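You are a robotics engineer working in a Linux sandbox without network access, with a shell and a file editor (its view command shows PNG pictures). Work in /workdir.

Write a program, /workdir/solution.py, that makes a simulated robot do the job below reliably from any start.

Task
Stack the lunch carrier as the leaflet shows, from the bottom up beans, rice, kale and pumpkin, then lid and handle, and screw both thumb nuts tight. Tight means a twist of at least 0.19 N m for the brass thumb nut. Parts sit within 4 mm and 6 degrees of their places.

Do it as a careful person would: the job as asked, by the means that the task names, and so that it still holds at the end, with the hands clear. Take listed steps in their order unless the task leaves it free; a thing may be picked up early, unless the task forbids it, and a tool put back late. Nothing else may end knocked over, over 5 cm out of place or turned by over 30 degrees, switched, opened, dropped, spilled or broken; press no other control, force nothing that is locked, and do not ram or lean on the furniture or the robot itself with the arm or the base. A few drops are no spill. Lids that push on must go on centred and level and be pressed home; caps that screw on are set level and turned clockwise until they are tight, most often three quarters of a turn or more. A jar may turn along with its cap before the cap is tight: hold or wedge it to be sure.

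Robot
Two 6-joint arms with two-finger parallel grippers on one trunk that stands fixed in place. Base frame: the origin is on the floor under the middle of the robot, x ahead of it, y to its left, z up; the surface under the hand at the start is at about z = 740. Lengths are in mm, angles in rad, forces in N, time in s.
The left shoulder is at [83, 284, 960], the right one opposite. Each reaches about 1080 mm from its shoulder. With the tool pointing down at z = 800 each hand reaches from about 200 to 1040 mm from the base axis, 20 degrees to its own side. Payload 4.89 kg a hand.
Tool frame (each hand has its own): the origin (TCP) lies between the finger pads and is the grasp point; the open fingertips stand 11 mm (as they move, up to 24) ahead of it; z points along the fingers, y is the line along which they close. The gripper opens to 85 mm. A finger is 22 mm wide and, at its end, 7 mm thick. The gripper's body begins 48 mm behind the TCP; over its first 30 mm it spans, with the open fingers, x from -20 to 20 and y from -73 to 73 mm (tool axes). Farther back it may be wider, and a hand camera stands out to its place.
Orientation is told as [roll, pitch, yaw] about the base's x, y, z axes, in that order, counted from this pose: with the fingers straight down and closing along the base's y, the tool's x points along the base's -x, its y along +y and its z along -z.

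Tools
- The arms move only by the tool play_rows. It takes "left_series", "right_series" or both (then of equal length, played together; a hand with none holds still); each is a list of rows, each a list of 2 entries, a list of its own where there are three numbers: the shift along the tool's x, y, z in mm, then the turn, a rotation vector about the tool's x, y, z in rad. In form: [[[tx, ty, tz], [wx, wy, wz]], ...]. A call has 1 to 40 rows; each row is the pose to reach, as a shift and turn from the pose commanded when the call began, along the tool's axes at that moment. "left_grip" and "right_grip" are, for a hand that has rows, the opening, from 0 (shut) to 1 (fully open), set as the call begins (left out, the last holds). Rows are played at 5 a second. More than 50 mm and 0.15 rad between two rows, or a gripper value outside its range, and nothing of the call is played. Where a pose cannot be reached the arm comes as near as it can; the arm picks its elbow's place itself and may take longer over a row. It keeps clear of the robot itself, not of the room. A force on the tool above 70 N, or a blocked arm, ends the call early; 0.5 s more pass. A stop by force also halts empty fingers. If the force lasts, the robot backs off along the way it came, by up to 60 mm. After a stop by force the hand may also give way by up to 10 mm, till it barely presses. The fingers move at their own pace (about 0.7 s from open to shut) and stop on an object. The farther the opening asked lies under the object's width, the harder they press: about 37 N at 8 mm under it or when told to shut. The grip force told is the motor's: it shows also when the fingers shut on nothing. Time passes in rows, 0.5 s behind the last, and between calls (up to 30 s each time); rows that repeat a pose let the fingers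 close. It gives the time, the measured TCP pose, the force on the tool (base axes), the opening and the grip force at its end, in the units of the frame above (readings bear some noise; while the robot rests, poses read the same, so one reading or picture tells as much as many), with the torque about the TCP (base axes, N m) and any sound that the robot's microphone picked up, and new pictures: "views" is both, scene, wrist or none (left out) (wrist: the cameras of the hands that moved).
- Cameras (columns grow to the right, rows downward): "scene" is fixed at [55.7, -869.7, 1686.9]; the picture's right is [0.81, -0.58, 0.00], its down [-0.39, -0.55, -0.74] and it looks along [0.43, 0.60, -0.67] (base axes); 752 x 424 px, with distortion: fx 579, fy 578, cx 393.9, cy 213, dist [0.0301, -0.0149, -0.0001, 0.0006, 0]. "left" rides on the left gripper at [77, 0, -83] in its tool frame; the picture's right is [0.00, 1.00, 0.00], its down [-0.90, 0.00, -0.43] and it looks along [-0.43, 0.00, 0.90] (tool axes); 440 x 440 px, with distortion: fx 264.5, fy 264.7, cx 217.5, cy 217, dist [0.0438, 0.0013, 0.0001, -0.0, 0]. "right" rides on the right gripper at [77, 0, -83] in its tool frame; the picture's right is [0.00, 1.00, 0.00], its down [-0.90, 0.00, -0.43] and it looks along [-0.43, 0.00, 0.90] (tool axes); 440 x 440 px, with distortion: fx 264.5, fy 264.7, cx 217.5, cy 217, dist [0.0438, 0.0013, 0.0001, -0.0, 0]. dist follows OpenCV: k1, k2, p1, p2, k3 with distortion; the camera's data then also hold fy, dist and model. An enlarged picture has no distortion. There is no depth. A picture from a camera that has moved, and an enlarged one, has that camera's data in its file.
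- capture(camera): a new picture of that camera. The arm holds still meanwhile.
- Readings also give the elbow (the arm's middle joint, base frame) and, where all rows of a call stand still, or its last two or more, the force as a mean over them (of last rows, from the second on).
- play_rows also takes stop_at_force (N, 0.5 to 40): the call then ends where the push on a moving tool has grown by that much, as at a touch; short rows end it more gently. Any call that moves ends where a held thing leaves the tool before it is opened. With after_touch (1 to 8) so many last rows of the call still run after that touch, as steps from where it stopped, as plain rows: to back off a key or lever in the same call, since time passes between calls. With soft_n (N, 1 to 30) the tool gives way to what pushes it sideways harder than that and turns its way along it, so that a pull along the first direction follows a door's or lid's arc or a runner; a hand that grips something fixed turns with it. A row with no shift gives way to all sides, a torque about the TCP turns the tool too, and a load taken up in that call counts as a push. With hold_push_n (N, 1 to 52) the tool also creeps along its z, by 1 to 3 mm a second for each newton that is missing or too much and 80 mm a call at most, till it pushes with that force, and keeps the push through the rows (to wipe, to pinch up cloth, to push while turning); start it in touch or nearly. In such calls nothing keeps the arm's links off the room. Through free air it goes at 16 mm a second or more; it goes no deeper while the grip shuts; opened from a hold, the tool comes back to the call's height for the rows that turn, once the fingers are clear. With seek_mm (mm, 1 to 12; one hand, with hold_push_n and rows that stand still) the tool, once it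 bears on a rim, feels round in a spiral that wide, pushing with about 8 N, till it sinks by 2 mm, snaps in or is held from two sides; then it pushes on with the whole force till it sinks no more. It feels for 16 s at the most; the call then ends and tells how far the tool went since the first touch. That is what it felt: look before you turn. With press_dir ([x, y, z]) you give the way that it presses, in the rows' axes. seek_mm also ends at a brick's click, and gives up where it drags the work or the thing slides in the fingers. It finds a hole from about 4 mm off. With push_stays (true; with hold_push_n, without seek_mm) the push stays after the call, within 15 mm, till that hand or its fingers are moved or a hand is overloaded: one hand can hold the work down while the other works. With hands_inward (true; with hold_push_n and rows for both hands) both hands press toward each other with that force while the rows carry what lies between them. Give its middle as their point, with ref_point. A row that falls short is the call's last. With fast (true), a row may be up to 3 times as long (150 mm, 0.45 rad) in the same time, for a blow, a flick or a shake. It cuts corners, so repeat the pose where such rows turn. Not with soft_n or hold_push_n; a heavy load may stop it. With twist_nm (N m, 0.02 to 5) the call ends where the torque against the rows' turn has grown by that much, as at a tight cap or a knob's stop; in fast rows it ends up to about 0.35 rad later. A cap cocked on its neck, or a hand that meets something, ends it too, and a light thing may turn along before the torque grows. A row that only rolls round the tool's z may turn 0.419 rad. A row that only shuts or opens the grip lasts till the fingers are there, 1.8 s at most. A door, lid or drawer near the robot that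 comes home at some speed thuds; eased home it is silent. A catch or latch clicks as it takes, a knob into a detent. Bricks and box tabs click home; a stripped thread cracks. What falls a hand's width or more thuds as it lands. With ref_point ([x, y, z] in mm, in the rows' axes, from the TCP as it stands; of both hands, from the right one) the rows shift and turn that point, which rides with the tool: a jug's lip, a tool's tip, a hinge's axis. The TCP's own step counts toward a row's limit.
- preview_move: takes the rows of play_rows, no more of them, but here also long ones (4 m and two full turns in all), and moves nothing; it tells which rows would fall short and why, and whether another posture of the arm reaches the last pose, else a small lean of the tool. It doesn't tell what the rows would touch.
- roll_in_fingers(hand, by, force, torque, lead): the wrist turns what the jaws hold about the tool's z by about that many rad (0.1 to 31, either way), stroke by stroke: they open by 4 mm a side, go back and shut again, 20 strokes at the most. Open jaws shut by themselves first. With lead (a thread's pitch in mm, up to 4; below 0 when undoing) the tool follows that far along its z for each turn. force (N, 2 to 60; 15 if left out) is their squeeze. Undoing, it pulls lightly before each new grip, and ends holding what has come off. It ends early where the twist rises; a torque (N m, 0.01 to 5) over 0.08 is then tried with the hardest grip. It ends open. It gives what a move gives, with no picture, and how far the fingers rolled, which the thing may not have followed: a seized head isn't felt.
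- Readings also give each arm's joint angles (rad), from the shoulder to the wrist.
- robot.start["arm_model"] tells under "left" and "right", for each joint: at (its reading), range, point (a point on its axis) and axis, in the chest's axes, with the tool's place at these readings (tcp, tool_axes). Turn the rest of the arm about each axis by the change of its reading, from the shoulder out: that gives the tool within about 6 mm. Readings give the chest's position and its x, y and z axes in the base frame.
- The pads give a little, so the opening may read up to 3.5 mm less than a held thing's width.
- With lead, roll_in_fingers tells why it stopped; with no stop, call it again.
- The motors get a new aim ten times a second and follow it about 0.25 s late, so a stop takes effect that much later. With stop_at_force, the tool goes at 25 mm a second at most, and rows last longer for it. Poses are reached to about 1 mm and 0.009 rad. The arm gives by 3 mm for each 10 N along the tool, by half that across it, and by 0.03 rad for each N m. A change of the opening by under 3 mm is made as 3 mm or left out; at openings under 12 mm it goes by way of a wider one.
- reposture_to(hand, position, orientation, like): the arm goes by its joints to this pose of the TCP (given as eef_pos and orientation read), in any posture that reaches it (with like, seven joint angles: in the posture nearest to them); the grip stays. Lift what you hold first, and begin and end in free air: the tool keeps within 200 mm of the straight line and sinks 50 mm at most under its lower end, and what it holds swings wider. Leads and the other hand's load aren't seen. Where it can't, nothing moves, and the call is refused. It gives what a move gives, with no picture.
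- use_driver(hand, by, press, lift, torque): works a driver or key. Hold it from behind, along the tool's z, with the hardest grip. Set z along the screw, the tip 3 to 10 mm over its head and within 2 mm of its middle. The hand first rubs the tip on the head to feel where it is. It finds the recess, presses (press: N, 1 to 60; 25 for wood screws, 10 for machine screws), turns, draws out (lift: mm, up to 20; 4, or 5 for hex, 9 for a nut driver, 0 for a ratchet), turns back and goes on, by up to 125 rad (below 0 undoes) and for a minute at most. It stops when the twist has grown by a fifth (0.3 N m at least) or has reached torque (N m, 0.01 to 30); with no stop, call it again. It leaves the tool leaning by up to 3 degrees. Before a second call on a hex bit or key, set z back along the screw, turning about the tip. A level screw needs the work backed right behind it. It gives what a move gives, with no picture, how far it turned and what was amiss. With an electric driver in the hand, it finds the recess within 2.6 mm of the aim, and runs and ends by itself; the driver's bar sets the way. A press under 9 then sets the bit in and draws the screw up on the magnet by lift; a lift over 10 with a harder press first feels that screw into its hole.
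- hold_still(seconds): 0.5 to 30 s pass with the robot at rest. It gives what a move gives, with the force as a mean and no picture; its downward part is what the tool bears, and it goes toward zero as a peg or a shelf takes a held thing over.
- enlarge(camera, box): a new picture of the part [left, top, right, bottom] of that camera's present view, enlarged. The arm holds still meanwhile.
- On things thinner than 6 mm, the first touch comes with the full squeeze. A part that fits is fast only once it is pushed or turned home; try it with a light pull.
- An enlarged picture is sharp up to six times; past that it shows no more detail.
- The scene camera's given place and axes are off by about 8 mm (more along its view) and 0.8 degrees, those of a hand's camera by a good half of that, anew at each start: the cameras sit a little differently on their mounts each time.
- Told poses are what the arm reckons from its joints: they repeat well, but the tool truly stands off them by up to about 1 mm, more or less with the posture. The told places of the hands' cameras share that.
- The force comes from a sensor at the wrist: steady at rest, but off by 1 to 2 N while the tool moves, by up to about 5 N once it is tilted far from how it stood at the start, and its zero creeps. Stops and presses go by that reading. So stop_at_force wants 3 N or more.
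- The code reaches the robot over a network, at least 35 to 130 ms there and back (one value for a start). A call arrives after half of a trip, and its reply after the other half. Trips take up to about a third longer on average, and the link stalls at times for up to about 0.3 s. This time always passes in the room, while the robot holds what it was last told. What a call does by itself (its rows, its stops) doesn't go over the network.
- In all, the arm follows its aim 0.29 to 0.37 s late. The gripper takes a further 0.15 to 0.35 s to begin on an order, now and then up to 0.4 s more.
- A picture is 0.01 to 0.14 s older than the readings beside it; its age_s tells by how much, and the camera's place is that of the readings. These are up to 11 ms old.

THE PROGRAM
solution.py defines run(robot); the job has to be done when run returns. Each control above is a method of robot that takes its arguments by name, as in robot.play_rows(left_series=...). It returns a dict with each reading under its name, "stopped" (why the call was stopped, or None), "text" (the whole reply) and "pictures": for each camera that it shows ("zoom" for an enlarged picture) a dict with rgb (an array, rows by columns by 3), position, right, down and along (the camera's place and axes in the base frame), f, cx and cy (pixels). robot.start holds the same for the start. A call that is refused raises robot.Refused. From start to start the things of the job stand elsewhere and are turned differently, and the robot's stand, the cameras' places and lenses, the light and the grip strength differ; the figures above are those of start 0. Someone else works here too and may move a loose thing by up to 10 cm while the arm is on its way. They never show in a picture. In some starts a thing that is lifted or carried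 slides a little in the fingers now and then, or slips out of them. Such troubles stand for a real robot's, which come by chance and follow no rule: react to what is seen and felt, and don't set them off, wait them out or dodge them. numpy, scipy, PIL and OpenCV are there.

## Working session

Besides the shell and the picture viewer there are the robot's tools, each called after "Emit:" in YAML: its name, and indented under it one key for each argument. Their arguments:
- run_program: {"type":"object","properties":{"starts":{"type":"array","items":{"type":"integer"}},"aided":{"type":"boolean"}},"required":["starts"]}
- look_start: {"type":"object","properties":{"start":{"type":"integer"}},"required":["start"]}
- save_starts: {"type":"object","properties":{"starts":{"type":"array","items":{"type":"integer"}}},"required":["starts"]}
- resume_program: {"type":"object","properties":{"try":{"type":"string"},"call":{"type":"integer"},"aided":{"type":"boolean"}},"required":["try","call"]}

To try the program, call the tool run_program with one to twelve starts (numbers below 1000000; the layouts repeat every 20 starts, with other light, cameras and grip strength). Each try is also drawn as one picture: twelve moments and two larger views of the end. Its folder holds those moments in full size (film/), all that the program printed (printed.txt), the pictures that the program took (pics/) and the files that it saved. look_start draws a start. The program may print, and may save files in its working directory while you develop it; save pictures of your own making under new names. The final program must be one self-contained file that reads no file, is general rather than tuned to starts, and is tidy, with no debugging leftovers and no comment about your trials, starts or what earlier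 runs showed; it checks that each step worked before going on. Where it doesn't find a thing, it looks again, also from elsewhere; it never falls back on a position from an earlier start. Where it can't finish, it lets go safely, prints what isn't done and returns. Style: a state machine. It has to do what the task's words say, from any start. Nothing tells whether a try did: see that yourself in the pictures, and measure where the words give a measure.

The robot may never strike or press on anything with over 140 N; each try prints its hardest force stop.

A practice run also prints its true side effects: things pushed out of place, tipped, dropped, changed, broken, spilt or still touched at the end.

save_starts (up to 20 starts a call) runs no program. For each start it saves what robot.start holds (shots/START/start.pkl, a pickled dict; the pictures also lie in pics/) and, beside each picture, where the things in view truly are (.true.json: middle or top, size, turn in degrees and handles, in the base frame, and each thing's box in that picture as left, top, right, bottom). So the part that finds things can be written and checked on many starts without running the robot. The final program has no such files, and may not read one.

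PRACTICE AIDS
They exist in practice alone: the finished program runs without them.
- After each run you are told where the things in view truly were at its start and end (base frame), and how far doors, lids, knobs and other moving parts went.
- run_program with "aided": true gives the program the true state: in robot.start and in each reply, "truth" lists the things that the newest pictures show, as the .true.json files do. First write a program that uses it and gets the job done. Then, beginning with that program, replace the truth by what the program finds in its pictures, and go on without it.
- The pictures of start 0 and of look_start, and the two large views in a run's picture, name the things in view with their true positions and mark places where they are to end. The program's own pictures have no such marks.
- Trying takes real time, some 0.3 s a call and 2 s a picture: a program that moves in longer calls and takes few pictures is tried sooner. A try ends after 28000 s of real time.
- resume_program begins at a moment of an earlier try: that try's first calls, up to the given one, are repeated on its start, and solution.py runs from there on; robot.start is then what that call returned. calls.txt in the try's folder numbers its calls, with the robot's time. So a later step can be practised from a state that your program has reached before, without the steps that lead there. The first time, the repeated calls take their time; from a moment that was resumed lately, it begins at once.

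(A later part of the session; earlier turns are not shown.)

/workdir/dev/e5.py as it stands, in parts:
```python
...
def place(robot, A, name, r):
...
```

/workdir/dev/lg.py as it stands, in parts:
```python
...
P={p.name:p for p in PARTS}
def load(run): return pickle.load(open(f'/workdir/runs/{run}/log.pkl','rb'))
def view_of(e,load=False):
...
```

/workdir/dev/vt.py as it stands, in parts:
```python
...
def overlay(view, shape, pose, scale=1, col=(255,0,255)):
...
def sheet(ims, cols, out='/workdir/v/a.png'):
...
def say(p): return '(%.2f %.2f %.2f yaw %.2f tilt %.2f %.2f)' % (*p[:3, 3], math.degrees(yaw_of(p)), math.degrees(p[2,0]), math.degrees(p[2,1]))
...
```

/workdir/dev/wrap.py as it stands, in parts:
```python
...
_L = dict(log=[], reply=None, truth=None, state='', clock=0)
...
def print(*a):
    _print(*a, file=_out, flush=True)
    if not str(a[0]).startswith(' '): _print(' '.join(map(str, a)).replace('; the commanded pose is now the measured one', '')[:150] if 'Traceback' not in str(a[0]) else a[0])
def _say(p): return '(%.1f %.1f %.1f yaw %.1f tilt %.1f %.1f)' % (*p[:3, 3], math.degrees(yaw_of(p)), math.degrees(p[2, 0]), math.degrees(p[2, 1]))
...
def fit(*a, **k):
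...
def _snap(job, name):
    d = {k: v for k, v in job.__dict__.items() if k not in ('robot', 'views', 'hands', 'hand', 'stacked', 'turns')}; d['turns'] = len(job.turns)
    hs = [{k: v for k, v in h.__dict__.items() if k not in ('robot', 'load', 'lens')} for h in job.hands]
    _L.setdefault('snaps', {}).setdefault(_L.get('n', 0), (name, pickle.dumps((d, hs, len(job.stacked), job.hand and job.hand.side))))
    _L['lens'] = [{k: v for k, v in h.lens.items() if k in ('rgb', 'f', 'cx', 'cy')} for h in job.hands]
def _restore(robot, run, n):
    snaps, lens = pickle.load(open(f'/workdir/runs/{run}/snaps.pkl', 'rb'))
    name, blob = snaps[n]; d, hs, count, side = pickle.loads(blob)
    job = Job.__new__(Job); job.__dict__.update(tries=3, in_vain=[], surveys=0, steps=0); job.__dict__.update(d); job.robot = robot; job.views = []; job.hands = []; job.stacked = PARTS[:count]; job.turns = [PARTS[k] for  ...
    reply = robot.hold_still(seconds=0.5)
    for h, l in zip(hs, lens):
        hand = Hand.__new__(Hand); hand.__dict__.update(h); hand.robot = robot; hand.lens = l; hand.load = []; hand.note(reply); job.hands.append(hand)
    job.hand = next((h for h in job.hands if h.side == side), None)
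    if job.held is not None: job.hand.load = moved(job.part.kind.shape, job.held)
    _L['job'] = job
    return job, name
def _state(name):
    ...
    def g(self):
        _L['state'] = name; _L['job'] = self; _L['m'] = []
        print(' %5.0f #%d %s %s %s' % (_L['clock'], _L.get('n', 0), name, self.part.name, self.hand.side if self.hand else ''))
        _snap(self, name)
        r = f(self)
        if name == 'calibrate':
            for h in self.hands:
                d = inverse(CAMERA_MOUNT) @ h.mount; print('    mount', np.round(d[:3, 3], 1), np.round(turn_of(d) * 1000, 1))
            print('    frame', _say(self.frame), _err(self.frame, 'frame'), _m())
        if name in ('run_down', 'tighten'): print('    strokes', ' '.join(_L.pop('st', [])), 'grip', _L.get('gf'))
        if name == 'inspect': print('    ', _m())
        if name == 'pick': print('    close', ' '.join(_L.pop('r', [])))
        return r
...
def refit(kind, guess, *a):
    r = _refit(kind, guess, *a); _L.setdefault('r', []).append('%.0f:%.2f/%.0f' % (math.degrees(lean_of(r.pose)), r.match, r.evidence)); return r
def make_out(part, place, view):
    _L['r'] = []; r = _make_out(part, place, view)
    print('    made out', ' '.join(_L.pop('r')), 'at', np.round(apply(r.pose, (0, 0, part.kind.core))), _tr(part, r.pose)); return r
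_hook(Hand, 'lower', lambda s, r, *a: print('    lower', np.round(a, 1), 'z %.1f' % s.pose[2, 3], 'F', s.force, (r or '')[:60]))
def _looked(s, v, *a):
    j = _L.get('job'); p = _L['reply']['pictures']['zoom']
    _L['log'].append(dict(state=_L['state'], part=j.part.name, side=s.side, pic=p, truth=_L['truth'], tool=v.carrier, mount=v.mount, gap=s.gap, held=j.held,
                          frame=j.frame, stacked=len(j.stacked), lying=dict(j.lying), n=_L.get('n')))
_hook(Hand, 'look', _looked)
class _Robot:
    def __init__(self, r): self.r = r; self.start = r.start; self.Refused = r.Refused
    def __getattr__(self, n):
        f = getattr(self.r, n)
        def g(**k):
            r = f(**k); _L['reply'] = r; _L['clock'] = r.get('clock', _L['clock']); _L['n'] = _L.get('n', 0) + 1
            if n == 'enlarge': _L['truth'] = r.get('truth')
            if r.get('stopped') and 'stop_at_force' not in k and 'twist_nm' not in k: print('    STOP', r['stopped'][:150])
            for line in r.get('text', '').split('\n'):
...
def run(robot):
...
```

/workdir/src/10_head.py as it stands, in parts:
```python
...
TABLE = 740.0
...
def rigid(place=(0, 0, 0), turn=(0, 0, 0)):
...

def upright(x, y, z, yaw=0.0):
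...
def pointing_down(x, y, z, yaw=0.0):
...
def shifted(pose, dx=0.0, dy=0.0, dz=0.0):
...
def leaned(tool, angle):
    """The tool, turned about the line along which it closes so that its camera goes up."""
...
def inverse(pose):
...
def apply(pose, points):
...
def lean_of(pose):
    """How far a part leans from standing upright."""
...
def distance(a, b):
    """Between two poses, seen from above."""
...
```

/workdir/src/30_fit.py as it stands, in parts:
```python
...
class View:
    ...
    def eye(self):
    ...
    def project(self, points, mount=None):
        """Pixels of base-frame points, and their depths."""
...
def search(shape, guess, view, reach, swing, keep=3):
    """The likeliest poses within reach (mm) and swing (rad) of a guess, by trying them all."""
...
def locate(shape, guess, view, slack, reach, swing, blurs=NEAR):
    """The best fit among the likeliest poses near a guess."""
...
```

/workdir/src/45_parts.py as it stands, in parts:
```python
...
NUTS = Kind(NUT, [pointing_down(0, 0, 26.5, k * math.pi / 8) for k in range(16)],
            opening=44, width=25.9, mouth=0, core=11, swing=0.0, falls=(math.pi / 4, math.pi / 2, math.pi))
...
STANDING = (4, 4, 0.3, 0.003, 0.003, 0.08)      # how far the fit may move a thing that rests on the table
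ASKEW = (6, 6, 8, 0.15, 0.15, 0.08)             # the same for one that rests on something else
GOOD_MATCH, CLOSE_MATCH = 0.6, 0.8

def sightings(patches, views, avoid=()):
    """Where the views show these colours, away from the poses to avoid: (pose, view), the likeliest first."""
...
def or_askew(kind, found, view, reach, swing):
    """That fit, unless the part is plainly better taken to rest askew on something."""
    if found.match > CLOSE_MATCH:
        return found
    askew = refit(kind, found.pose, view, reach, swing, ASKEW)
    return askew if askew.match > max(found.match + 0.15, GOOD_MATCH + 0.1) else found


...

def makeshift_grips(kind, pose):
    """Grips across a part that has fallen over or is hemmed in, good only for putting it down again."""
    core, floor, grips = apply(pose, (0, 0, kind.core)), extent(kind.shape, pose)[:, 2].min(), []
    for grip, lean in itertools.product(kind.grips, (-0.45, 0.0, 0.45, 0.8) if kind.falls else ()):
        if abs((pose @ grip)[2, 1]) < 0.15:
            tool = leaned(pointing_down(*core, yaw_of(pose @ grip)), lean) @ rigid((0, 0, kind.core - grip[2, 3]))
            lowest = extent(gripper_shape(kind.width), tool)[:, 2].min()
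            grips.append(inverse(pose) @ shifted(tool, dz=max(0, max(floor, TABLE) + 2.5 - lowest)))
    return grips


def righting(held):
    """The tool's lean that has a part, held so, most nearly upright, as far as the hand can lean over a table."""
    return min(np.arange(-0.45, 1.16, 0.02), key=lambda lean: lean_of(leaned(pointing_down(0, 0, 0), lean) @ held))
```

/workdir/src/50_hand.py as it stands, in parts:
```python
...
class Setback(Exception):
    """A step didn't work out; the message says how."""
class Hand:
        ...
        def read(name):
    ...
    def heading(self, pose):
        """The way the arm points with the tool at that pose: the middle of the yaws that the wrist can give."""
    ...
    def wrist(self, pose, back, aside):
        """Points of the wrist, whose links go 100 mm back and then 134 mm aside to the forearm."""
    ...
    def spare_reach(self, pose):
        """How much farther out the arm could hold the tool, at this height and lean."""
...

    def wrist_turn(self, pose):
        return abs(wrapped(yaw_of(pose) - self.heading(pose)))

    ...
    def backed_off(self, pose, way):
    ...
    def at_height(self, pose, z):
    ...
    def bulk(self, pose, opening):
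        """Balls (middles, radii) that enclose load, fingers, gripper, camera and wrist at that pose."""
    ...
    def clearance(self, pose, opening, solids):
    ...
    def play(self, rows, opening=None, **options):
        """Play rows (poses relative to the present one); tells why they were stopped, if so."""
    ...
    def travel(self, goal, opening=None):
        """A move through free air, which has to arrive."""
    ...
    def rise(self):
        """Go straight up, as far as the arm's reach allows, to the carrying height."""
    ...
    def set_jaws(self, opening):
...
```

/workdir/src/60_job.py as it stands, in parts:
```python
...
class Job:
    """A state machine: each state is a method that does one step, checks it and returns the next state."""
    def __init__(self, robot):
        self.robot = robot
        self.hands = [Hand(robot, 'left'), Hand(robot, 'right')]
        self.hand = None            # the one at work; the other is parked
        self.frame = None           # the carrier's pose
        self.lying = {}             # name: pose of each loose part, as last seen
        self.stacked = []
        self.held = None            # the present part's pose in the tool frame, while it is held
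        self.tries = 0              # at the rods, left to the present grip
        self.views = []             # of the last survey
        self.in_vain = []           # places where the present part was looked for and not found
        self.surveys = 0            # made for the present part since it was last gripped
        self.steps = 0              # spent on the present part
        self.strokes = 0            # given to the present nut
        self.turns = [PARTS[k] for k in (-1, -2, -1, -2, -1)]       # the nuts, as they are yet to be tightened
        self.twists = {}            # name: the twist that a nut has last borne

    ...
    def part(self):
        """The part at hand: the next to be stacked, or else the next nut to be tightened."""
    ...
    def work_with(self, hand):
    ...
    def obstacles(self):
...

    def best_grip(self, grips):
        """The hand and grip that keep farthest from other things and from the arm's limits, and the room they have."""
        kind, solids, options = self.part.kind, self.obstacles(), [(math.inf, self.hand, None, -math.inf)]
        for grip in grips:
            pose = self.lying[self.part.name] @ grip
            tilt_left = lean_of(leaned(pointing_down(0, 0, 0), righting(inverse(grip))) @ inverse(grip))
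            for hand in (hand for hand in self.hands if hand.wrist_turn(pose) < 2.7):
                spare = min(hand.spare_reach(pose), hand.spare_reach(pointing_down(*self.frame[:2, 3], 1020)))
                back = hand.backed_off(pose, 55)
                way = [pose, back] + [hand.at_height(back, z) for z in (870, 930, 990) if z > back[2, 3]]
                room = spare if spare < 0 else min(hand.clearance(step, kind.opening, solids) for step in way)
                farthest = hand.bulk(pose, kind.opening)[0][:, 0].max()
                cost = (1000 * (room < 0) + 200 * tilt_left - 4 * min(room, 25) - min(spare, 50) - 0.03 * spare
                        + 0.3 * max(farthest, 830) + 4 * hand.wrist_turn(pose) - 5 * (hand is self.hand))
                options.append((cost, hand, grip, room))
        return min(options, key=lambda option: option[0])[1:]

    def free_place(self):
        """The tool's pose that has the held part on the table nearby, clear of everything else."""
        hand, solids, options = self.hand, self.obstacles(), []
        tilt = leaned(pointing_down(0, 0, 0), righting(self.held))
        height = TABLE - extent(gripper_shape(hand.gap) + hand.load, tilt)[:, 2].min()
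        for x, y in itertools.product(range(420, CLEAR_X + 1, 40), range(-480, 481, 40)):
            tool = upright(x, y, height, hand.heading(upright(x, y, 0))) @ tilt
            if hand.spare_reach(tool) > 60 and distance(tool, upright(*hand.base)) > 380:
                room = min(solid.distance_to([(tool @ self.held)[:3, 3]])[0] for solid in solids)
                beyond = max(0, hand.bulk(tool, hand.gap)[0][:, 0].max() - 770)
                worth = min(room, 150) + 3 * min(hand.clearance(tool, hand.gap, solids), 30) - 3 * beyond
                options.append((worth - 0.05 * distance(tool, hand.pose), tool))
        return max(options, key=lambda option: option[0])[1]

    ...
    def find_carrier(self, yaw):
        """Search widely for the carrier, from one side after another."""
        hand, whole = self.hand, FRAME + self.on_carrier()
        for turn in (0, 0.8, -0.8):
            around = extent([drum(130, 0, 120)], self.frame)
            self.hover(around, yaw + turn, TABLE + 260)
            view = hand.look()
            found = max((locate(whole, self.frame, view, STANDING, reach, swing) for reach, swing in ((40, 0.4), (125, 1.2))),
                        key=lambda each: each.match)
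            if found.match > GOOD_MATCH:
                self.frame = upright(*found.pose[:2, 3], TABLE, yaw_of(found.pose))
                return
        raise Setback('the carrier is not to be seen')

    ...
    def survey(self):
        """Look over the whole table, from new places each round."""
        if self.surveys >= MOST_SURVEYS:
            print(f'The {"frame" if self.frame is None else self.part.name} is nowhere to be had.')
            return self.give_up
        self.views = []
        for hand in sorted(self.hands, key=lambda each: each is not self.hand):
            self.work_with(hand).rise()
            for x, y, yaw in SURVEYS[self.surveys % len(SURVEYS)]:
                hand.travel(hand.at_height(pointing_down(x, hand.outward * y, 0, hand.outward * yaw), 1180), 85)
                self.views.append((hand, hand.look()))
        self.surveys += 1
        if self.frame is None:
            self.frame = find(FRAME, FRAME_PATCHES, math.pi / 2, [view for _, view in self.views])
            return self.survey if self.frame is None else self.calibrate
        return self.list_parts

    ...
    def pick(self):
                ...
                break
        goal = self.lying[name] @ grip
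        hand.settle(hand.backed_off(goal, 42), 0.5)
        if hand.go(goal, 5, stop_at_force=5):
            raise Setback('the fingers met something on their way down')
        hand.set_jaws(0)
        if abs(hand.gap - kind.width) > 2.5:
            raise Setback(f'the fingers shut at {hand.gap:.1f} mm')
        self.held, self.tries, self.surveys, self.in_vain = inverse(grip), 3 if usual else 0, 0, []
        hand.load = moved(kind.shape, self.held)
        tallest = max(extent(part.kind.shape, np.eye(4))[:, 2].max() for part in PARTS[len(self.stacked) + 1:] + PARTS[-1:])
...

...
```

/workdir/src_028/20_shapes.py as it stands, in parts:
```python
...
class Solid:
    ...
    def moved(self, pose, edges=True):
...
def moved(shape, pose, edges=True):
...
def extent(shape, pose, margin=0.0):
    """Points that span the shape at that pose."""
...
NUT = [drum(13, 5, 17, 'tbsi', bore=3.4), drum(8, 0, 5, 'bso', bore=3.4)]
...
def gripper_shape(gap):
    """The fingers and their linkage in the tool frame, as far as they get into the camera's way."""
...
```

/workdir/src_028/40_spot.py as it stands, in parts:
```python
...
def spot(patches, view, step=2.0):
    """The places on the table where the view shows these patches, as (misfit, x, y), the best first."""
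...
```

```bash
cd /workdir && cat > dev/e1.py <<'E'
exec(open('/workdir/dev/lg.py').read())
log=load('032_start44'); part=P['first nut']
idx=[k for k,e in enumerate(log) if e['state']=='approach']
print([(k,log[k]['n']) for k in idx][:8])
def tn(e): return [(t['centre'],t['tilt'],t['yaw']) for t in e['truth'] if 'nut' in t['name']]
for k,e in enumerate(log):
    if e['state']=='survey' or (e['state']=='approach' and e['pic']['f']<300):
        v=view_of(e); s=spot(part.patches,v)
        print(k,e['state'],[(round(a,1),round(x),round(y)) for a,x,y in s[:4]],tn(e))
e=log[5]; v=view_of(e); w=view_of(log[4])
pl=sightings(part.patches,[w])[0][0]
f=make_out(part,pl,v); print(f.match)
sheet([v.rgb, overlay(v,NUT,f.pose)],2)
E
python3 dev/e1.py
```

```text
[(0, 4), (1, 5), (4, 25), (5, 26), (6, 27), (11, 38), (12, 39), (15, 57)]
0 approach [(1.5, 652, 194)] [([463.0, 115.0, 748.0], 0, 135.0), ([652.0, 191.0, 748.0], 0, -24.0)]
4 approach [(1.8, 608, -436), (8.7, 880, -166)] [([463.0, 115.0, 748.0], 0, 135.0), ([611.0, -435.0, 753.0], 90, 168.0)]
7 survey [(1.9, 608, -438)] [([463.0, 115.0, 748.0], 0, 135.0), ([611.0, -435.0, 753.0], 90, 168.0)]
8 survey [(2.4, 608, -436)] [([463.0, 115.0, 748.0], 0, 135.0), ([611.0, -435.0, 753.0], 90, 168.0)]
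9 survey [] [([463.0, 115.0, 748.0], 0, 135.0), ([611.0, -435.0, 753.0], 90, 168.0)]
10 survey [(0.9, 460, 112)] [([463.0, 115.0, 748.0], 0, 135.0), ([611.0, -435.0, 753.0], 90, 168.0)]
11 approach [(1.1, 464, 118)] [([463.0, 115.0, 748.0], 0, 135.0), ([611.0, -435.0, 753.0], 90, 168.0)]
15 approach [(1.6, 570, 434)] [([572.0, 431.0, 748.0], 0, 163.0), ([611.0, -435.0, 753.0], 90, 168.0)]
19 approach [(1.5, 480, 260)] [([479.0, 262.0, 753.0], 90, 81.0), ([611.0, -435.0, 753.0], 90, 168.0)]
22 approach [(0.9, 404, 32)] [([407.0, 30.0, 748.0], 0, -4.0), ([611.0, -435.0, 753.0], 90, 168.0)]
26 approach [(1.3, 568, -402), (1.6, 608, -436), (9.2, 882, -168)] [([567.0, -401.0, 753.0], 90, -107.0), ([611.0, -435.0, 753.0], 90, 168.0)]
29 approach [(1.1, 466, -482), (3.5, 606, -436)] [([465.0, -485.0, 748.0], 0, -99.0), ([611.0, -435.0, 753.0], 90, 168.0)]
33 approach [(2.0, 608, -436), (2.5, 510, -406)] [([510.0, -410.0, 748.0], 0, -98.0), ([611.0, -435.0, 753.0], 90, 168.0)]
37 approach [(3.5, 472, 52)] [([474.0, 52.0, 753.0], 90, 12.0), ([611.0, -435.0, 753.0], 90, 168.0)]
40 approach [(1.0, 404, 32)] [([407.0, 30.0, 748.0], 0, 144.0), ([611.0, -435.0, 753.0], 90, 168.0)]
0.4675324675324675
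```

View /workdir/v/a.png

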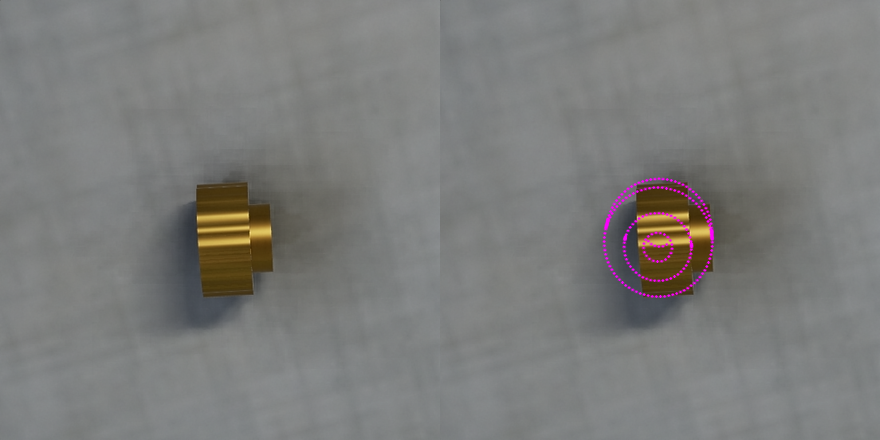

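```bash
cd /workdir && cat > dev/e1.py <<'E'
exec(open('/workdir/dev/lg.py').read())
log=load('032_start44'); part=P['first nut']; kind=NUTS
v=view_of(log[5]); lie=rigid(turn=(math.pi/2,0,0))@rigid((0,0,-11)); shape=moved(NUT,lie)
pivot=rigid((608,-436,753))
for p in search(shape,pivot,v,10,math.pi,keep=8):
    f=fit(shape,p,[v],STANDING); print(say(p),'%.2f %.0f'%(f.match,f.evidence))
best=[]
for yaw in range(0,360,10):
    f=locate(shape,pivot@upright(0,0,0,math.radians(yaw)),v,STANDING,8,0.08); best.append((f.match,yaw,f))
best.sort(key=lambda b:-b[0]); print([(round(b[0],2),b[1],say(b[2].pose)) for b in best[:3]])
sheet([overlay(v,shape,best[0][2].pose,2)[300:660,300:660], overlay(v,shape,search(shape,pivot,v,10,math.pi)[0],2)[300:660,300:660]],2)
E
python3 dev/e1.py
```

```text
(614.43 -440.29 753.00 yaw 81.00 tilt 0.00 0.00) 0.38 -51
(614.43 -440.29 753.00 yaw -99.00 tilt 0.00 0.00) 0.36 -55
(615.86 -432.43 753.00 yaw -99.00 tilt 0.00 0.00) 0.30 -79
(613.00 -441.00 753.00 yaw -108.00 tilt 0.00 0.00) 0.37 -53
(610.86 -440.29 753.00 yaw -99.00 tilt 0.00 0.00) 0.44 -25
(609.43 -439.57 753.00 yaw -108.00 tilt 0.00 0.00) 0.43 -27
(613.71 -441.00 753.00 yaw 72.00 tilt 0.00 0.00) 0.38 -51
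(615.14 -437.43 753.00 yaw 81.00 tilt 0.00 0.00) 0.30 -83
[(np.float64(1.0), 0, '(610.01 -437.98 752.96 yaw -12.15 tilt 0.00 -0.06)'), (np.float64(1.0), 10, '(610.01 -437.97 752.96 yaw -12.09 tilt 0.00 -0.06)'), (np.float64(1.0), 350, '(610.00 -437.98 752.97 yaw -12.20 tilt 0.00 -0.06)')]
```

View /workdir/v/a.png

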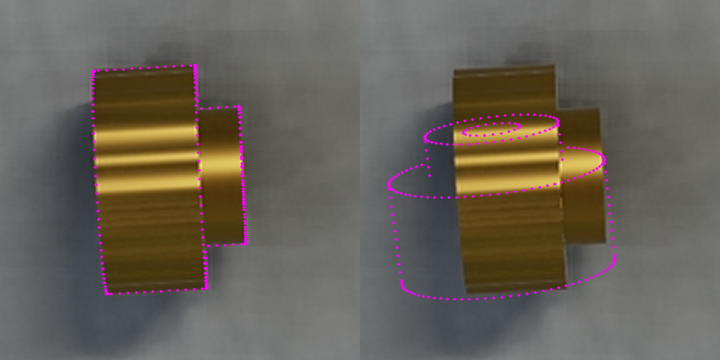

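```bash
cd /workdir && python3 - <<'E'
f='src/45_parts.py'
def between(a, b, new):
    s = open(f).read(); i = s.index(a); j = s.index(b, i)
    open(f, 'w').write(s[:i] + new + s[j:])
between("def make_out", "def makeshift_grips", '''def make_out(part, place, view):
    """How a part lies whose colours show at that place: upright, fallen over or askew."""
    kind, reach = part.kind, 20 if part.kind.swing else 10
    ray = place[:3, 3] + (0, 0, part.patches[0].height) - view.eye

    def attempt(tilt, heading, swing):
        lie = upright(0, 0, 0, heading) @ rigid(turn=(tilt, 0, 0)) @ rigid((0, 0, -kind.core))
        height = TABLE - extent(kind.shape, lie)[:, 2].min()
        return refit(kind, rigid(view.eye + ray * (height - view.eye[2]) / ray[2]) @ lie, view, reach, swing)

    fits = [attempt(tilt, 0, kind.swing) for tilt in (0, math.pi) if tilt in (0, *kind.falls)]
    if max(found.match for found in fits) < CLOSE_MATCH:
        fits += [attempt(tilt, k * math.pi / 6, math.pi / 12) for tilt in kind.falls if tilt < math.pi for k in range(12)]
    return or_askew(kind, max(fits, key=lambda found: found.evidence), view, reach, kind.swing)


''')
f='dev/wrap.py'; s=open(f).read()
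s=s.replace("""_L.setdefault('r', []).append('%.0f:%.2f/%.0f' % (math.degrees(lean_of(r.pose)), r.match, r.evidence)); return r""","""_L.setdefault('r', []).append((round(math.degrees(lean_of(r.pose))), r.match, r.evidence)); return r
def _rs(best=True):
    r = _L.pop('r', [])
    if best: r = [max((x for x in r if x[0] == t), key=lambda x: x[2]) for t in dict.fromkeys(x[0] for x in r)]
    return ' '.join('%d:%.2f/%.0f' % x for x in r)""")
s=s.replace("print('    made out', ' '.join(_L.pop('r')),","print('    made out', _rs(),").replace("' '.join(_L.pop('r', [])))","_rs(False))")
s=s.replace("if not str(a[0]).startswith(' '):","if not str(a[0]).startswith((' ', 'HARNESS')) and 'forced' not in str(a[0]):")
open(f,'w').write(s)
E
cat > dev/e2.py <<'E'
# replay make_out on all approach pictures of a run
exec(open('/workdir/dev/lg.py').read())
log=load(sys.argv[1]); ims=[]
for k,e in enumerate(log):
    if e['state']!='approach': continue
    part=P[e['part']]; v=view_of(e)
    if e['pic']['f']<300 and (k==0 or log[k-1]['state']!='approach' or not np.allclose(log[k-1]['tool'],e['tool'],atol=2)): whole=v; continue
    if len(sys.argv)>2 and str(k) not in sys.argv[2:]: continue
    pl=min((p for p,_ in sightings(part.patches,[whole])),key=lambda p:np.linalg.norm(v.project(p[:3,3]+(0,0,15))[0]-220))
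    t=time.time(); f=make_out(part,pl,v)
    key=[w for w in ('bean','rice','kale','pumpkin','lid','handle','nut') if w in part.name][0]
    tr=min((t for t in e['truth'] if key in t['name']),key=lambda t:np.linalg.norm(np.array(t['centre'])-f.pose[:3,3]),default=None)
    print(k,'%.1fs'%(time.time()-t),'lean %.0f m %.2f ev %.0f'%(math.degrees(lean_of(f.pose)),f.match,f.evidence),apply(f.pose,(0,0,part.kind.core)),tr and (tr['centre'],tr['tilt']))
    ims.append(overlay(v,part.kind.shape,f.pose))
if ims: sheet(ims[:4],min(4,len(ims)))
E
python3 dev/e2.py 032_start44
```

```text
1 0.1s lean 0 m 0.99 ev 150 [651.19 190.82 751.  ] ([652.0, 191.0, 748.0], 0)
5 2.0s lean 90 m 1.00 ev 211 [ 610.   -437.98  753.  ] ([611.0, -435.0, 753.0], 90)
6 1.7s lean 45 m 0.62 ev 36 [ 891.82 -164.49  753.44] ([611.0, -435.0, 753.0], 90)
12 0.1s lean 0 m 0.93 ev 141 [462.09 114.87 751.  ] ([463.0, 115.0, 748.0], 0)
16 0.1s lean 0 m 0.94 ev 148 [571.29 430.34 751.  ] ([572.0, 431.0, 748.0], 0)
20 2.0s lean 90 m 0.97 ev 202 [480.73 261.79 753.  ] ([479.0, 262.0, 753.0], 90)
23 0.1s lean 0 m 0.99 ev 148 [406.14  29.95 751.  ] ([407.0, 30.0, 748.0], 0)
27 1.9s lean 90 m 0.97 ev 197 [ 569.18 -401.46  753.  ] ([567.0, -401.0, 753.0], 90)
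30 0.1s lean 0 m 0.97 ev 150 [ 464.81 -484.76  751.  ] ([465.0, -485.0, 748.0], 0)
34 0.1s lean 0 m 0.93 ev 143 [ 509.64 -409.78  751.  ] ([510.0, -410.0, 748.0], 0)
38 1.8s lean 90 m 0.91 ev 154 [472.62  54.56 753.  ] ([474.0, 52.0, 753.0], 90)
41 0.1s lean 0 m 0.98 ev 144 [406.72  29.75 751.  ] ([407.0, 30.0, 748.0], 0)
```

```bash
cd /workdir && python3 - <<'E'
def sub(f, a, b, count=1):
    s = open(f).read()
    assert a in s, a
    open(f, 'w').write(s.replace(a, b, count))
sub('src/45_parts.py', "GOOD_MATCH, CLOSE_MATCH = 0.6, 0.8", "FAIR_MATCH, GOOD_MATCH, CLOSE_MATCH = 0.6, 0.72, 0.8")
import re
for f in ('src/45_parts.py','src/60_job.py'):
    s=open(f).read()
    s=s.replace("FAIR_MATCH, GOOD_MATCH, CLOSE_MATCH =","@@").replace("GOOD_MATCH + 0.1","##").replace("GOOD_MATCH","FAIR_MATCH").replace("@@","FAIR_MATCH, GOOD_MATCH, CLOSE_MATCH =").replace("##","GOOD_MATCH")
    open(f,'w').write(s)
sub('src/60_job.py', """            if found.match > FAIR_MATCH:
                self.lying[part.name] = found.pose""", """            if found.match > GOOD_MATCH:
                self.lying[part.name] = found.pose""")
E
cat > dev/h1.py <<'E'


import random
_H = dict(n=0, aim=None)
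_lean_of = lean_of
def lean_of(pose): return _lean_of(pose) if _H['aim'] is None or sys._getframe(1).f_code.co_name not in ('<lambda>', 'best_grip') else abs(_lean_of(pose) - _H['aim'])
import sys
def _dropper(plans):
    """plans: dict(lean, h [, aim, near, at]) for each forced drop"""
    real_put = Job.put_down
    def put_down(self):
        r = real_put(self); _H['aim'] = None; return r
    Job.put_down = put_down
    def align(self):
        hand = self.hand
        if _H['n'] >= len(plans):
            print('HARNESS done')
            return self.give_up
        p = plans[_H['n']]; _H['n'] += 1; _H['aim'] = None
        lean, height = p.get('lean', 0), p['h']
        for _ in range(20000):
            x, y = random.uniform(430, 620), random.uniform(-450, 450)
            yaw = hand.heading(upright(x, y, 0)) + random.uniform(-1.4, 1.4)
            room = 60
            if 'near' in p:
                a = random.uniform(0, 6.3); x, y = self.frame[:2, 3] + p['near'] * np.array([math.cos(a), math.sin(a)]); room = 4
                yaw = hand.heading(upright(x, y, 0)) + random.uniform(-2, 2)
            tool = leaned(pointing_down(x, y, 0, yaw), lean)
            if 'near' in p: tool = shifted(tool, *((x, y) - (tool @ self.held)[:2, 3]))
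            tool = shifted(tool, dz=TABLE + height - extent(gripper_shape(hand.gap) + hand.load, tool)[:, 2].min())
            if hand.spare_reach(tool) > 60 and all(hand.clearance(shifted(tool, dz=d), self.part.kind.opening, self.obstacles()) > room for d in (0, 40, 80, 130)) and hand.bulk(tool, 85)[0][:, 0].max() < 790 and distance(tool, upright(*hand.base)) > 380: break
        else: raise ValueError('no place')
        hand.rise(); hand.travel(hand.at_height(tool, 1050)); hand.travel(tool)
        hand.set_jaws(self.part.kind.opening); hand.play([np.eye(4)] * 4)
        print('HARNESS drop', _H['n'], p, _say(hand.pose))
        self.steps = 0; _H['aim'] = p.get('aim')
        raise Setback('forced drop')
    Job.align = align
def _resume(robot, run, n):
    job, name = _restore(robot, run, n)
    Job.start = getattr(Job, name)
    job.run()
E
cat > dev/t4.py <<'E'
def _run(robot):
    _dropper([dict(lean=1.15, h=10, aim=math.pi), dict(lean=1.15, h=10, aim=math.pi / 4), dict(lean=1.15, h=10, aim=math.pi),
              dict(lean=0.6, h=3, near=85), dict(lean=0.8, h=3, near=85), dict(lean=1.1, h=5, near=95)])
    _resume(robot, '028_start44', 247)
E
dev/build.sh dev/wrap.py dev/h1.py dev/t4.py
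```

```text
1449 solution.py
```

Emit:
resume_program:
  try: "028_start44"
  call: 247
  aided: true

```text
start 44: the program ran to its end; ended at 792 s after 210 calls; force stops 0; side effects: none; picture: runs/033_start44/film.png
truly, at the start (base frame, mm): lunch carrier frame middle [547.0, -143.0, 834.0], turned 50.0 degrees; blue bean tin middle [655.0, -432.0, 761.0], turned -81.0 degrees; red rice tin middle [725.0, 56.0, 761.0], turned -177.0 degrees; yellow kale tin middle [430.0, -379.0, 761.0], turned -60.0 degrees; green pumpkin tin middle [702.0, 319.0, 761.0], turned -23.0 degrees; lunch carrier lid middle [736.0, -107.0, 758.0], turned -75.0 degrees; lunch carrier handle middle [770.0, -310.0, 774.0], turned -101.0 degrees; brass thumb nut middle [463.0, 115.0, 748.0], turned 135.0 degrees; brass thumb nut middle [652.0, 191.0, 748.0], turned -24.0 degrees; lunch carrier leaflet middle [936.0, -277.0, 873.0], turned -88.0 degrees
truly, at the end (base frame, mm): lunch carrier frame middle [547.0, -143.0, 834.0], turned 50.0 degrees; blue bean tin middle [546.0, -143.0, 773.0], turned -129.0 degrees; red rice tin middle [546.0, -143.0, 809.0], turned -130.0 degrees; yellow kale tin middle [547.0, -143.0, 845.0], turned 50.0 degrees; green pumpkin tin middle [547.0, -142.0, 881.0], turned 51.0 degrees; lunch carrier lid middle [548.0, -143.0, 914.0], turned -130.0 degrees; lunch carrier handle middle [547.0, -142.0, 944.0], turned -130.0 degrees; brass thumb nut middle [463.0, 115.0, 748.0], turned 135.0 degrees; brass thumb nut middle [442.0, -431.0, 753.0], turned -112.0 degrees
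first nut: the right hand did not arrive (out of reach)
first nut: the right hand did not arrive (out of reach)
first nut: the right hand did not arrive (out of reach)
first nut: the right hand did not arrive (out of reach)
first nut: the right hand did not arrive (out of reach)
first nut: the right hand did not arrive (out of reach)
first nut: the right hand did not arrive (out of reach)
first nut: the right hand did not arrive (out of reach)
first nut: the right hand did not arrive (out of reach)
first nut: the right hand did not arrive (out of reach)
first nut: the right hand did not arrive (out of reach)
first nut: the right hand did not arrive (out of reach)
first nut: the right hand did not arrive (out of reach)
first nut: the right hand did not arrive (out of reach)
first nut: the right hand did not arrive (out of reach)
first nut: the right hand did not arrive (out of reach)
first nut: the right hand did not arrive (out of reach)
first nut: the right hand did not arrive (out of reach)
first nut: the right hand did not arrive (out of reach)
first nut: the right hand did not arrive (out of reach)
first nut: the right hand did not arrive (out of reach)
Not done: the first nut is not in its place.
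Not done: the second nut is not in its place.
end clock 792.2 calls 210 pictures 54
```

```bash
cd /workdir && grep -v "forced drop\|recover\|lower .66\|held\|False\|approach\| pick \|skim" runs/033_start44/dev.txt | cut -c1-150 | head -90
```

```text
    made out 0:1.00/153 180:0.64/56 at [651. 191. 751.] true [652.0, 191.0, 748.0] tilt 0 yaw -24.0 z [740.0, 757.0]
    grip right (651.5 191.0 766.5 yaw 45.0 tilt 0.0 0.0) room 68
    close 0:0.99/238
HARNESS drop 1 {'lean': 1.15, 'h': 10, 'aim': 3.141592653589793} (534.1 -402.6 775.5 yaw -8.9 tilt 52.3 0.1)
    made out 0:0.52/6 180:0.46/-17 45:0.56/20 90:0.99/207 at [ 527. -403.  753.] true [525.0, -402.0, 753.0] tilt 90 yaw -99.0 z [736.0, 770.0]
    grip right (520.5 -401.9 768.5 yaw -9.1 tilt -24.9 0.0) room 102
    close 90:0.83/274
   436 #35 put_down first nut right
    lower [16.   1.5  3. ] z 760.2 F [-1.2 -0.9  0.5] stopped in row 9 (right hand): the force on the tool changed
    made out 0:0.87/121 180:0.95/197 at [ 486. -434.  746.] true [486.0, -434.0, 748.0] tilt 180 yaw -128.0 z [740.0, 757.0]
    grip right (479.6 -431.6 768.5 yaw -22.5 tilt -24.9 0.0) room 118
    close 180:0.90/280
   468 #52 put_down first nut right
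    lower [16.   1.5  3. ] z 759.7 F [-1.  -0.8  0.2] stopped in row 12 (right hand): the force on the tool change
    made out 0:0.47/-10 180:0.45/-22 45:0.47/-11 90:0.98/187 at [ 440. -430.  753.] true [442.0, -431.0, 753.0] tilt 90 yaw -112.0 z [736.0, 770.0]
    grip right (433.7 -427.4 768.5 yaw -21.9 tilt -24.9 0.0) room 119
first nut: the right hand did not arrive (out of reach)
    made out 0:0.54/12 180:0.50/-1 45:0.53/9 90:0.99/189 at [ 440. -430.  753.] true [442.0, -431.0, 753.0] tilt 90 yaw -112.0 z [736.0, 770.0]
    grip right (433.4 -427.5 768.5 yaw -21.9 tilt -24.9 0.0) room 119
first nut: the right hand did not arrive (out of reach)
    made out 0:0.51/3 180:0.53/15 45:0.48/-5 90:0.98/187 at [ 440. -430.  753.] true [442.0, -431.0, 753.0] tilt 90 yaw -112.0 z [736.0, 770.0]
    grip right (433.5 -427.5 768.5 yaw -21.9 tilt -24.9 0.0) room 119
first nut: the right hand did not arrive (out of reach)
    made out 0:0.46/-13 180:0.45/-23 45:0.48/-5 90:0.99/188 at [ 440. -430.  753.] true [442.0, -431.0, 753.0] tilt 90 yaw -112.0 z [736.0, 770.0]
    grip right (433.4 -427.4 768.5 yaw -21.9 tilt -24.9 0.0) room 119
first nut: the right hand did not arrive (out of reach)
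    made out 0:0.46/-14 180:0.51/5 45:0.47/-9 90:0.98/184 at [ 440. -430.  753.] true [442.0, -431.0, 753.0] tilt 90 yaw -112.0 z [736.0, 770.0]
    grip right (433.6 -427.2 768.5 yaw -21.8 tilt -24.9 0.0) room 119
first nut: the right hand did not arrive (out of reach)
    made out 0:0.43/-24 180:0.50/-2 45:0.47/-11 90:0.97/181 at [ 440. -430.  753.] true [442.0, -431.0, 753.0] tilt 90 yaw -112.0 z [736.0, 770.0]
    grip right (434.0 -427.7 768.5 yaw -21.9 tilt -24.9 0.0) room 119
first nut: the right hand did not arrive (out of reach)
    made out 0:0.48/-6 180:0.50/-2 45:0.47/-10 90:0.98/187 at [ 440. -430.  753.] true [442.0, -431.0, 753.0] tilt 90 yaw -112.0 z [736.0, 770.0]
    grip right (433.4 -427.5 768.5 yaw -21.8 tilt -24.9 0.0) room 119
first nut: the right hand did not arrive (out of reach)
    made out 0:0.47/-10 180:0.51/5 45:0.45/-15 90:0.98/187 at [ 440. -430.  753.] true [442.0, -431.0, 753.0] tilt 90 yaw -112.0 z [736.0, 770.0]
    grip right (433.5 -427.6 768.5 yaw -21.9 tilt -24.9 0.0) room 119
first nut: the right hand did not arrive (out of reach)
    made out 0:0.54/14 180:0.53/13 45:0.55/15 90:0.99/188 at [ 440. -430.  753.] true [442.0, -431.0, 753.0] tilt 90 yaw -112.0 z [736.0, 770.0]
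    grip right (433.4 -427.6 768.5 yaw -21.8 tilt -24.9 0.0) room 119
first nut: the right hand did not arrive (out of reach)
    made out 0:0.56/18 180:0.49/-3 45:0.48/-7 90:0.99/189 at [ 440. -430.  753.] true [442.0, -431.0, 753.0] tilt 90 yaw -112.0 z [736.0, 770.0]
    grip right (433.5 -427.4 768.5 yaw -21.9 tilt -24.9 0.0) room 119
first nut: the right hand did not arrive (out of reach)
    made out 0:0.46/-14 180:0.50/2 45:0.45/-17 90:0.98/185 at [ 440. -430.  753.] true [442.0, -431.0, 753.0] tilt 90 yaw -112.0 z [736.0, 770.0]
    grip right (433.3 -427.5 768.5 yaw -21.9 tilt -24.9 0.0) room 119
first nut: the right hand did not arrive (out of reach)
    made out 0:0.51/4 180:0.46/-17 45:0.50/1 90:0.98/187 at [ 440. -430.  753.] true [442.0, -431.0, 753.0] tilt 90 yaw -112.0 z [736.0, 770.0]
    grip right (433.4 -427.4 768.5 yaw -21.9 tilt -24.9 0.0) room 119
first nut: the right hand did not arrive (out of reach)
    made out 0:0.44/-18 180:0.51/4 45:0.52/7 90:0.97/181 at [ 440. -430.  753.] true [442.0, -431.0, 753.0] tilt 90 yaw -112.0 z [736.0, 770.0]
    grip right (434.1 -427.6 768.5 yaw -21.9 tilt -24.9 0.0) room 119
first nut: the right hand did not arrive (out of reach)
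    made out 0:0.51/4 180:0.50/1 45:0.47/-11 90:0.98/187 at [ 439. -430.  753.] true [442.0, -431.0, 753.0] tilt 90 yaw -112.0 z [736.0, 770.0]
    grip right (433.2 -427.0 768.5 yaw -21.9 tilt -24.9 0.0) room 119
first nut: the right hand did not arrive (out of reach)
    made out 0:0.55/16 180:0.48/-7 45:0.48/-5 90:0.99/189 at [ 440. -430.  753.] true [442.0, -431.0, 753.0] tilt 90 yaw -112.0 z [736.0, 770.0]
    grip right (433.4 -427.4 768.5 yaw -21.9 tilt -24.9 -0.0) room 119
first nut: the right hand did not arrive (out of reach)
    made out 0:0.48/-8 180:0.51/5 45:0.52/5 90:0.99/189 at [ 440. -430.  753.] true [442.0, -431.0, 753.0] tilt 90 yaw -112.0 z [736.0, 770.0]
    grip right (433.5 -427.4 768.5 yaw -21.9 tilt -24.9 0.0) room 119
first nut: the right hand did not arrive (out of reach)
    made out 0:0.48/-6 180:0.51/3 45:0.49/-3 90:0.99/189 at [ 440. -430.  753.] true [442.0, -431.0, 753.0] tilt 90 yaw -112.0 z [736.0, 770.0]
    grip right (433.5 -427.3 768.5 yaw -21.9 tilt -24.9 -0.0) room 119
first nut: the right hand did not arrive (out of reach)
    made out 0:0.57/22 180:0.49/-3 45:0.55/15 90:0.97/183 at [ 440. -430.  753.] true [442.0, -431.0, 753.0] tilt 90 yaw -112.0 z [736.0, 770.0]
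    grip right (433.5 -427.4 768.5 yaw -21.9 tilt -24.9 -0.0) room 119
first nut: the right hand did not arrive (out of reach)
    made out 0:0.51/2 180:0.50/-2 45:0.45/-16 90:0.99/190 at [ 439. -430.  753.] true [442.0, -431.0, 753.0] tilt 90 yaw -112.0 z [736.0, 770.0]
    grip right (433.1 -427.1 768.5 yaw -21.9 tilt -24.9 -0.0) room 119
first nut: the right hand did not arrive (out of reach)
    made out 0:0.48/-5 180:0.46/-17 45:0.47/-11 90:0.98/183 at [ 440. -430.  753.] true [442.0, -431.0, 753.0] tilt 90 yaw -112.0 z [736.0, 770.0]
    grip right (433.3 -427.4 768.5 yaw -21.9 tilt -24.9 0.0) room 119
first nut: the right hand did not arrive (out of reach)
    made out 0:0.44/-20 180:0.54/19 45:0.49/-3 90:0.99/189 at [ 440. -430.  753.] true [442.0, -431.0, 753.0] tilt 90 yaw -112.0 z [736.0, 770.0]
    grip right (433.7 -427.5 768.5 yaw -21.9 tilt -24.9 -0.0) room 119
first nut: the right hand did not arrive (out of reach)
    made out 0:0.53/9 180:0.44/-24 45:0.52/7 90:0.96/177 at [ 439. -429.  753.] true [442.0, -431.0, 753.0] tilt 90 yaw -112.0 z [736.0, 770.0]
   784 #208 give_up first nut right
   790 #209 finish first nut right
Not done: the first nut is not in its place.
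Not done: the second nut is not in its place.
end clock 792.2 calls 210 pictures 54
```

```bash
cd /workdir && grep TEXT runs/033_start44/dev.txt | sed -n '1,2p' | cut -c1-330
```

```text
    TEXT right hand out of reach, approached as far as the arm can: row 7 (row 7: the arm would meet the robot's body; short by 28.0 mm and 0.0 rad) [411.4, -418.6, 859.9] [0.004, -0.452, -0.379] [-0.396, -0.126, 0.0, 2.787, 3.112, 1.56, -0.014]
    TEXT right hand out of reach, approached as far as the arm can: row 7 (row 7: the arm would meet the robot's body; short by 29.0 mm and 0.0 rad) [411.7, -418.3, 859.8] [-0.003, -0.449, -0.379] [-0.386, -0.122, 0.0, 2.782, 3.108, 1.571, -0.007]
```

```bash
cd /workdir && python3 - <<'E'
def sub(f, a, b, count=1):
    s = open(f).read()
    assert a in s, a
    open(f, 'w').write(s.replace(a, b, count))
f='src/50_hand.py'
sub(f, "    def wrist_turn(self, pose):", '''    def leeway(self, pose):
        """How far the tool is from where the arm is stretched out, or else folded up."""
        return min(self.spare_reach(pose), np.linalg.norm(self.wrist(pose, 100, 134)[0] - self.base) - 175)

    def wrist_turn(self, pose):''')
f='src/60_job.py'
s=open(f).read(); i=s.index("    def best_grip"); j=s.index("    def free_place")
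s=s[:i]+'''    def best_grip(self, grips):
        """The hand and grip that keep farthest from other things and from the arm's limits, and the room they have."""
        kind, solids, options = self.part.kind, self.obstacles(), [(math.inf, self.hand, None, -math.inf)]
        for grip in grips:
            pose = self.lying[self.part.name] @ grip
            tilt_left = lean_of(righted(inverse(grip)) @ inverse(grip))
            for hand in (hand for hand in self.hands if hand.wrist_turn(pose) < 2.7):
                back = hand.backed_off(pose, 55)
                way = [pose, back] + [hand.at_height(back, z) for z in (870, 930, 990) if z > back[2, 3]]
                leeway = min(hand.leeway(pose), hand.leeway(back) + 50, hand.spare_reach(pointing_down(*self.frame[:2, 3], 1020)))
                room = leeway if leeway < 0 else min(hand.clearance(step, kind.opening, solids) for step in way)
                failures = sum(other is hand and distance(camera, pose @ hand.mount) < 12 for other, camera in self.failed_grips)
                cost = (1000 * (room < 0) + 200 * tilt_left + 120 * failures - 4 * min(room, 25)
                        - min(leeway, 50) - 0.03 * hand.spare_reach(pose) + 4 * hand.wrist_turn(pose) - 5 * (hand is self.hand)
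                        + 0.3 * max(hand.bulk(pose, kind.opening)[0][:, 0].max(), 830))
                options.append((cost, hand, grip, room))
        return min(options, key=lambda option: option[0])[1:]

'''+s[j:]
open(f,'w').write(s)
sub(f, "hand.leeway(back) + 50, ", "hand.leeway(back), ")
sub(f, "leeway = min(hand.leeway(pose), hand.leeway(back), hand.spare_reach(pointing_down(*self.frame[:2, 3], 1020)))",
       "leeway = min(hand.leeway(step) for step in (pose, pose @ rigid((0, 0, -20)), pointing_down(*self.frame[:2, 3], 1020)))")
sub(f, "tilt = leaned(pointing_down(0, 0, 0), righting(self.held))", "tilt = righted(self.held)")
sub(f, "if hand.spare_reach(tool) > 60 and distance(tool, upright(*hand.base)) > 380:", "if hand.leeway(tool) > 60 and distance(tool, upright(*hand.base)) > 440:")
sub(f, "        self.surveys = 0  ", "        self.failed_grips = []      # hand and camera pose of the tries to grip it that came to nothing\n        self.surveys = 0  ")
sub(f, """        self.work_with(hand).rise()
        hand.travel(hand.at_height(hand.backed_off""", """        self.failed_grips.append((hand, self.lying[name] @ grip @ hand.mount))
        self.work_with(hand).rise()
        hand.travel(hand.at_height(hand.backed_off""")
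sub(f, "        self.held, self.tries, self.surveys, self.in_vain = inverse(grip), 3 if usual else 0, 0, []\n", "        self.held, self.tries = inverse(grip), 3 if usual else 0\n        self.surveys, self.in_vain, self.failed_grips = 0, [], []\n")
f='src/45_parts.py'
s=open(f).read(); i=s.index("def righting")
s=s[:i]+'''def righted(held):
    """The tool, leaned as far as it can be over a table to have a part that is held so most nearly upright."""
    tools = (leaned(pointing_down(0, 0, 0), lean) for lean in np.arange(-0.46, 1.16, 0.02))
    return min(tools, key=lambda tool: lean_of(tool @ held))
'''
open(f,'w').write(s)
sub('dev/wrap.py', "tries=3, in_vain=[]", "tries=3, failed_grips=[], in_vain=[]")
sub('dev/wrap.py', "('robot', 'views', 'hands', 'hand', 'stacked', 'turns')", "('robot', 'views', 'hands', 'hand', 'stacked', 'turns', 'failed_grips')")
sub('dev/wrap.py', "and 'forced' not in str(a[0]):", "and 'forced' not in str(a[0]) and _L.setdefault('said', []).count(a[0]) < 3 and not _L['said'].append(a[0]):")
E
cat > dev/t4.py <<'E'
def _run(robot):
    _dropper([dict(lean=1.15, h=10, aim=math.pi / 4), dict(lean=1.15, h=10, aim=math.pi),
              dict(lean=0.6, h=3, near=85), dict(lean=0.8, h=3, near=85), dict(lean=1.1, h=5, near=95)])
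    _resume(robot, '028_start44', 247)
E
cat > dev/s.sh <<'E'
#!/bin/bash
grep -v "forced drop\|recover\|lower .66\|held\|False\|#[0-9]* approach\| pick \|skim" /workdir/runs/$1_*/dev.txt | sed 's/stopped in row.*//; s/ yaw [-0-9.]* z \[.*//' | cut -c1-170 | head -${2:-70}
E
chmod +x dev/s.sh; dev/build.sh dev/wrap.py dev/h1.py dev/t4.py
```

```text
1458 solution.py
```

Emit:
resume_program:
  try: "028_start44"
  call: 247
  aided: true

```text
start 44: the program ran to its end; ended at 647 s after 141 calls; force stops 0; side effects: carrier nut1 is still touched; picture: runs/034_start44/film.png
truly, at the start (base frame, mm): lunch carrier frame middle [547.0, -143.0, 834.0], turned 50.0 degrees; blue bean tin middle [655.0, -432.0, 761.0], turned -81.0 degrees; red rice tin middle [725.0, 56.0, 761.0], turned -177.0 degrees; yellow kale tin middle [430.0, -379.0, 761.0], turned -60.0 degrees; green pumpkin tin middle [702.0, 319.0, 761.0], turned -23.0 degrees; lunch carrier lid middle [736.0, -107.0, 758.0], turned -75.0 degrees; lunch carrier handle middle [770.0, -310.0, 774.0], turned -101.0 degrees; brass thumb nut middle [463.0, 115.0, 748.0], turned 135.0 degrees; brass thumb nut middle [652.0, 191.0, 748.0], turned -24.0 degrees; lunch carrier leaflet middle [936.0, -277.0, 873.0], turned -88.0 degrees
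truly, at the end (base frame, mm): lunch carrier frame middle [547.0, -143.0, 834.0], turned 50.0 degrees; blue bean tin middle [546.0, -143.0, 773.0], turned -129.0 degrees; red rice tin middle [546.0, -143.0, 809.0], turned -130.0 degrees; yellow kale tin middle [547.0, -143.0, 845.0], turned 50.0 degrees; green pumpkin tin middle [547.0, -142.0, 881.0], turned 51.0 degrees; lunch carrier lid middle [548.0, -143.0, 914.0], turned -130.0 degrees; lunch carrier handle middle [547.0, -142.0, 944.0], turned -130.0 degrees; brass thumb nut middle [463.0, 115.0, 748.0], turned 135.0 degrees; brass thumb nut middle [484.0, 281.0, 804.0], turned -17.0 degrees
Traceback (most recent call last):
  File "solution.py", line 1409, in run
    try: _run(_Robot(robot))
         ~~~~^^^^^^^^^^^^^^^
  File "solution.py", line 1458, in _run
    _resume(robot, '028_start44', 247)
    ~~~~~~~^^^^^^^^^^^^^^^^^^^^^^^^^^^
  File "solution.py", line 1454, in _resume
    job.run()
    ~~~~~~~^^
  File "solution.py", line 786, in run
    state = state()
  File "solution.py", line 1444, in align
    else: raise ValueError('no place')
          ^^^^^^^^^^^^^^^^^^^^^^^^^^^^
ValueError: no place

end clock 646.7 calls 141 pictures 27
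```

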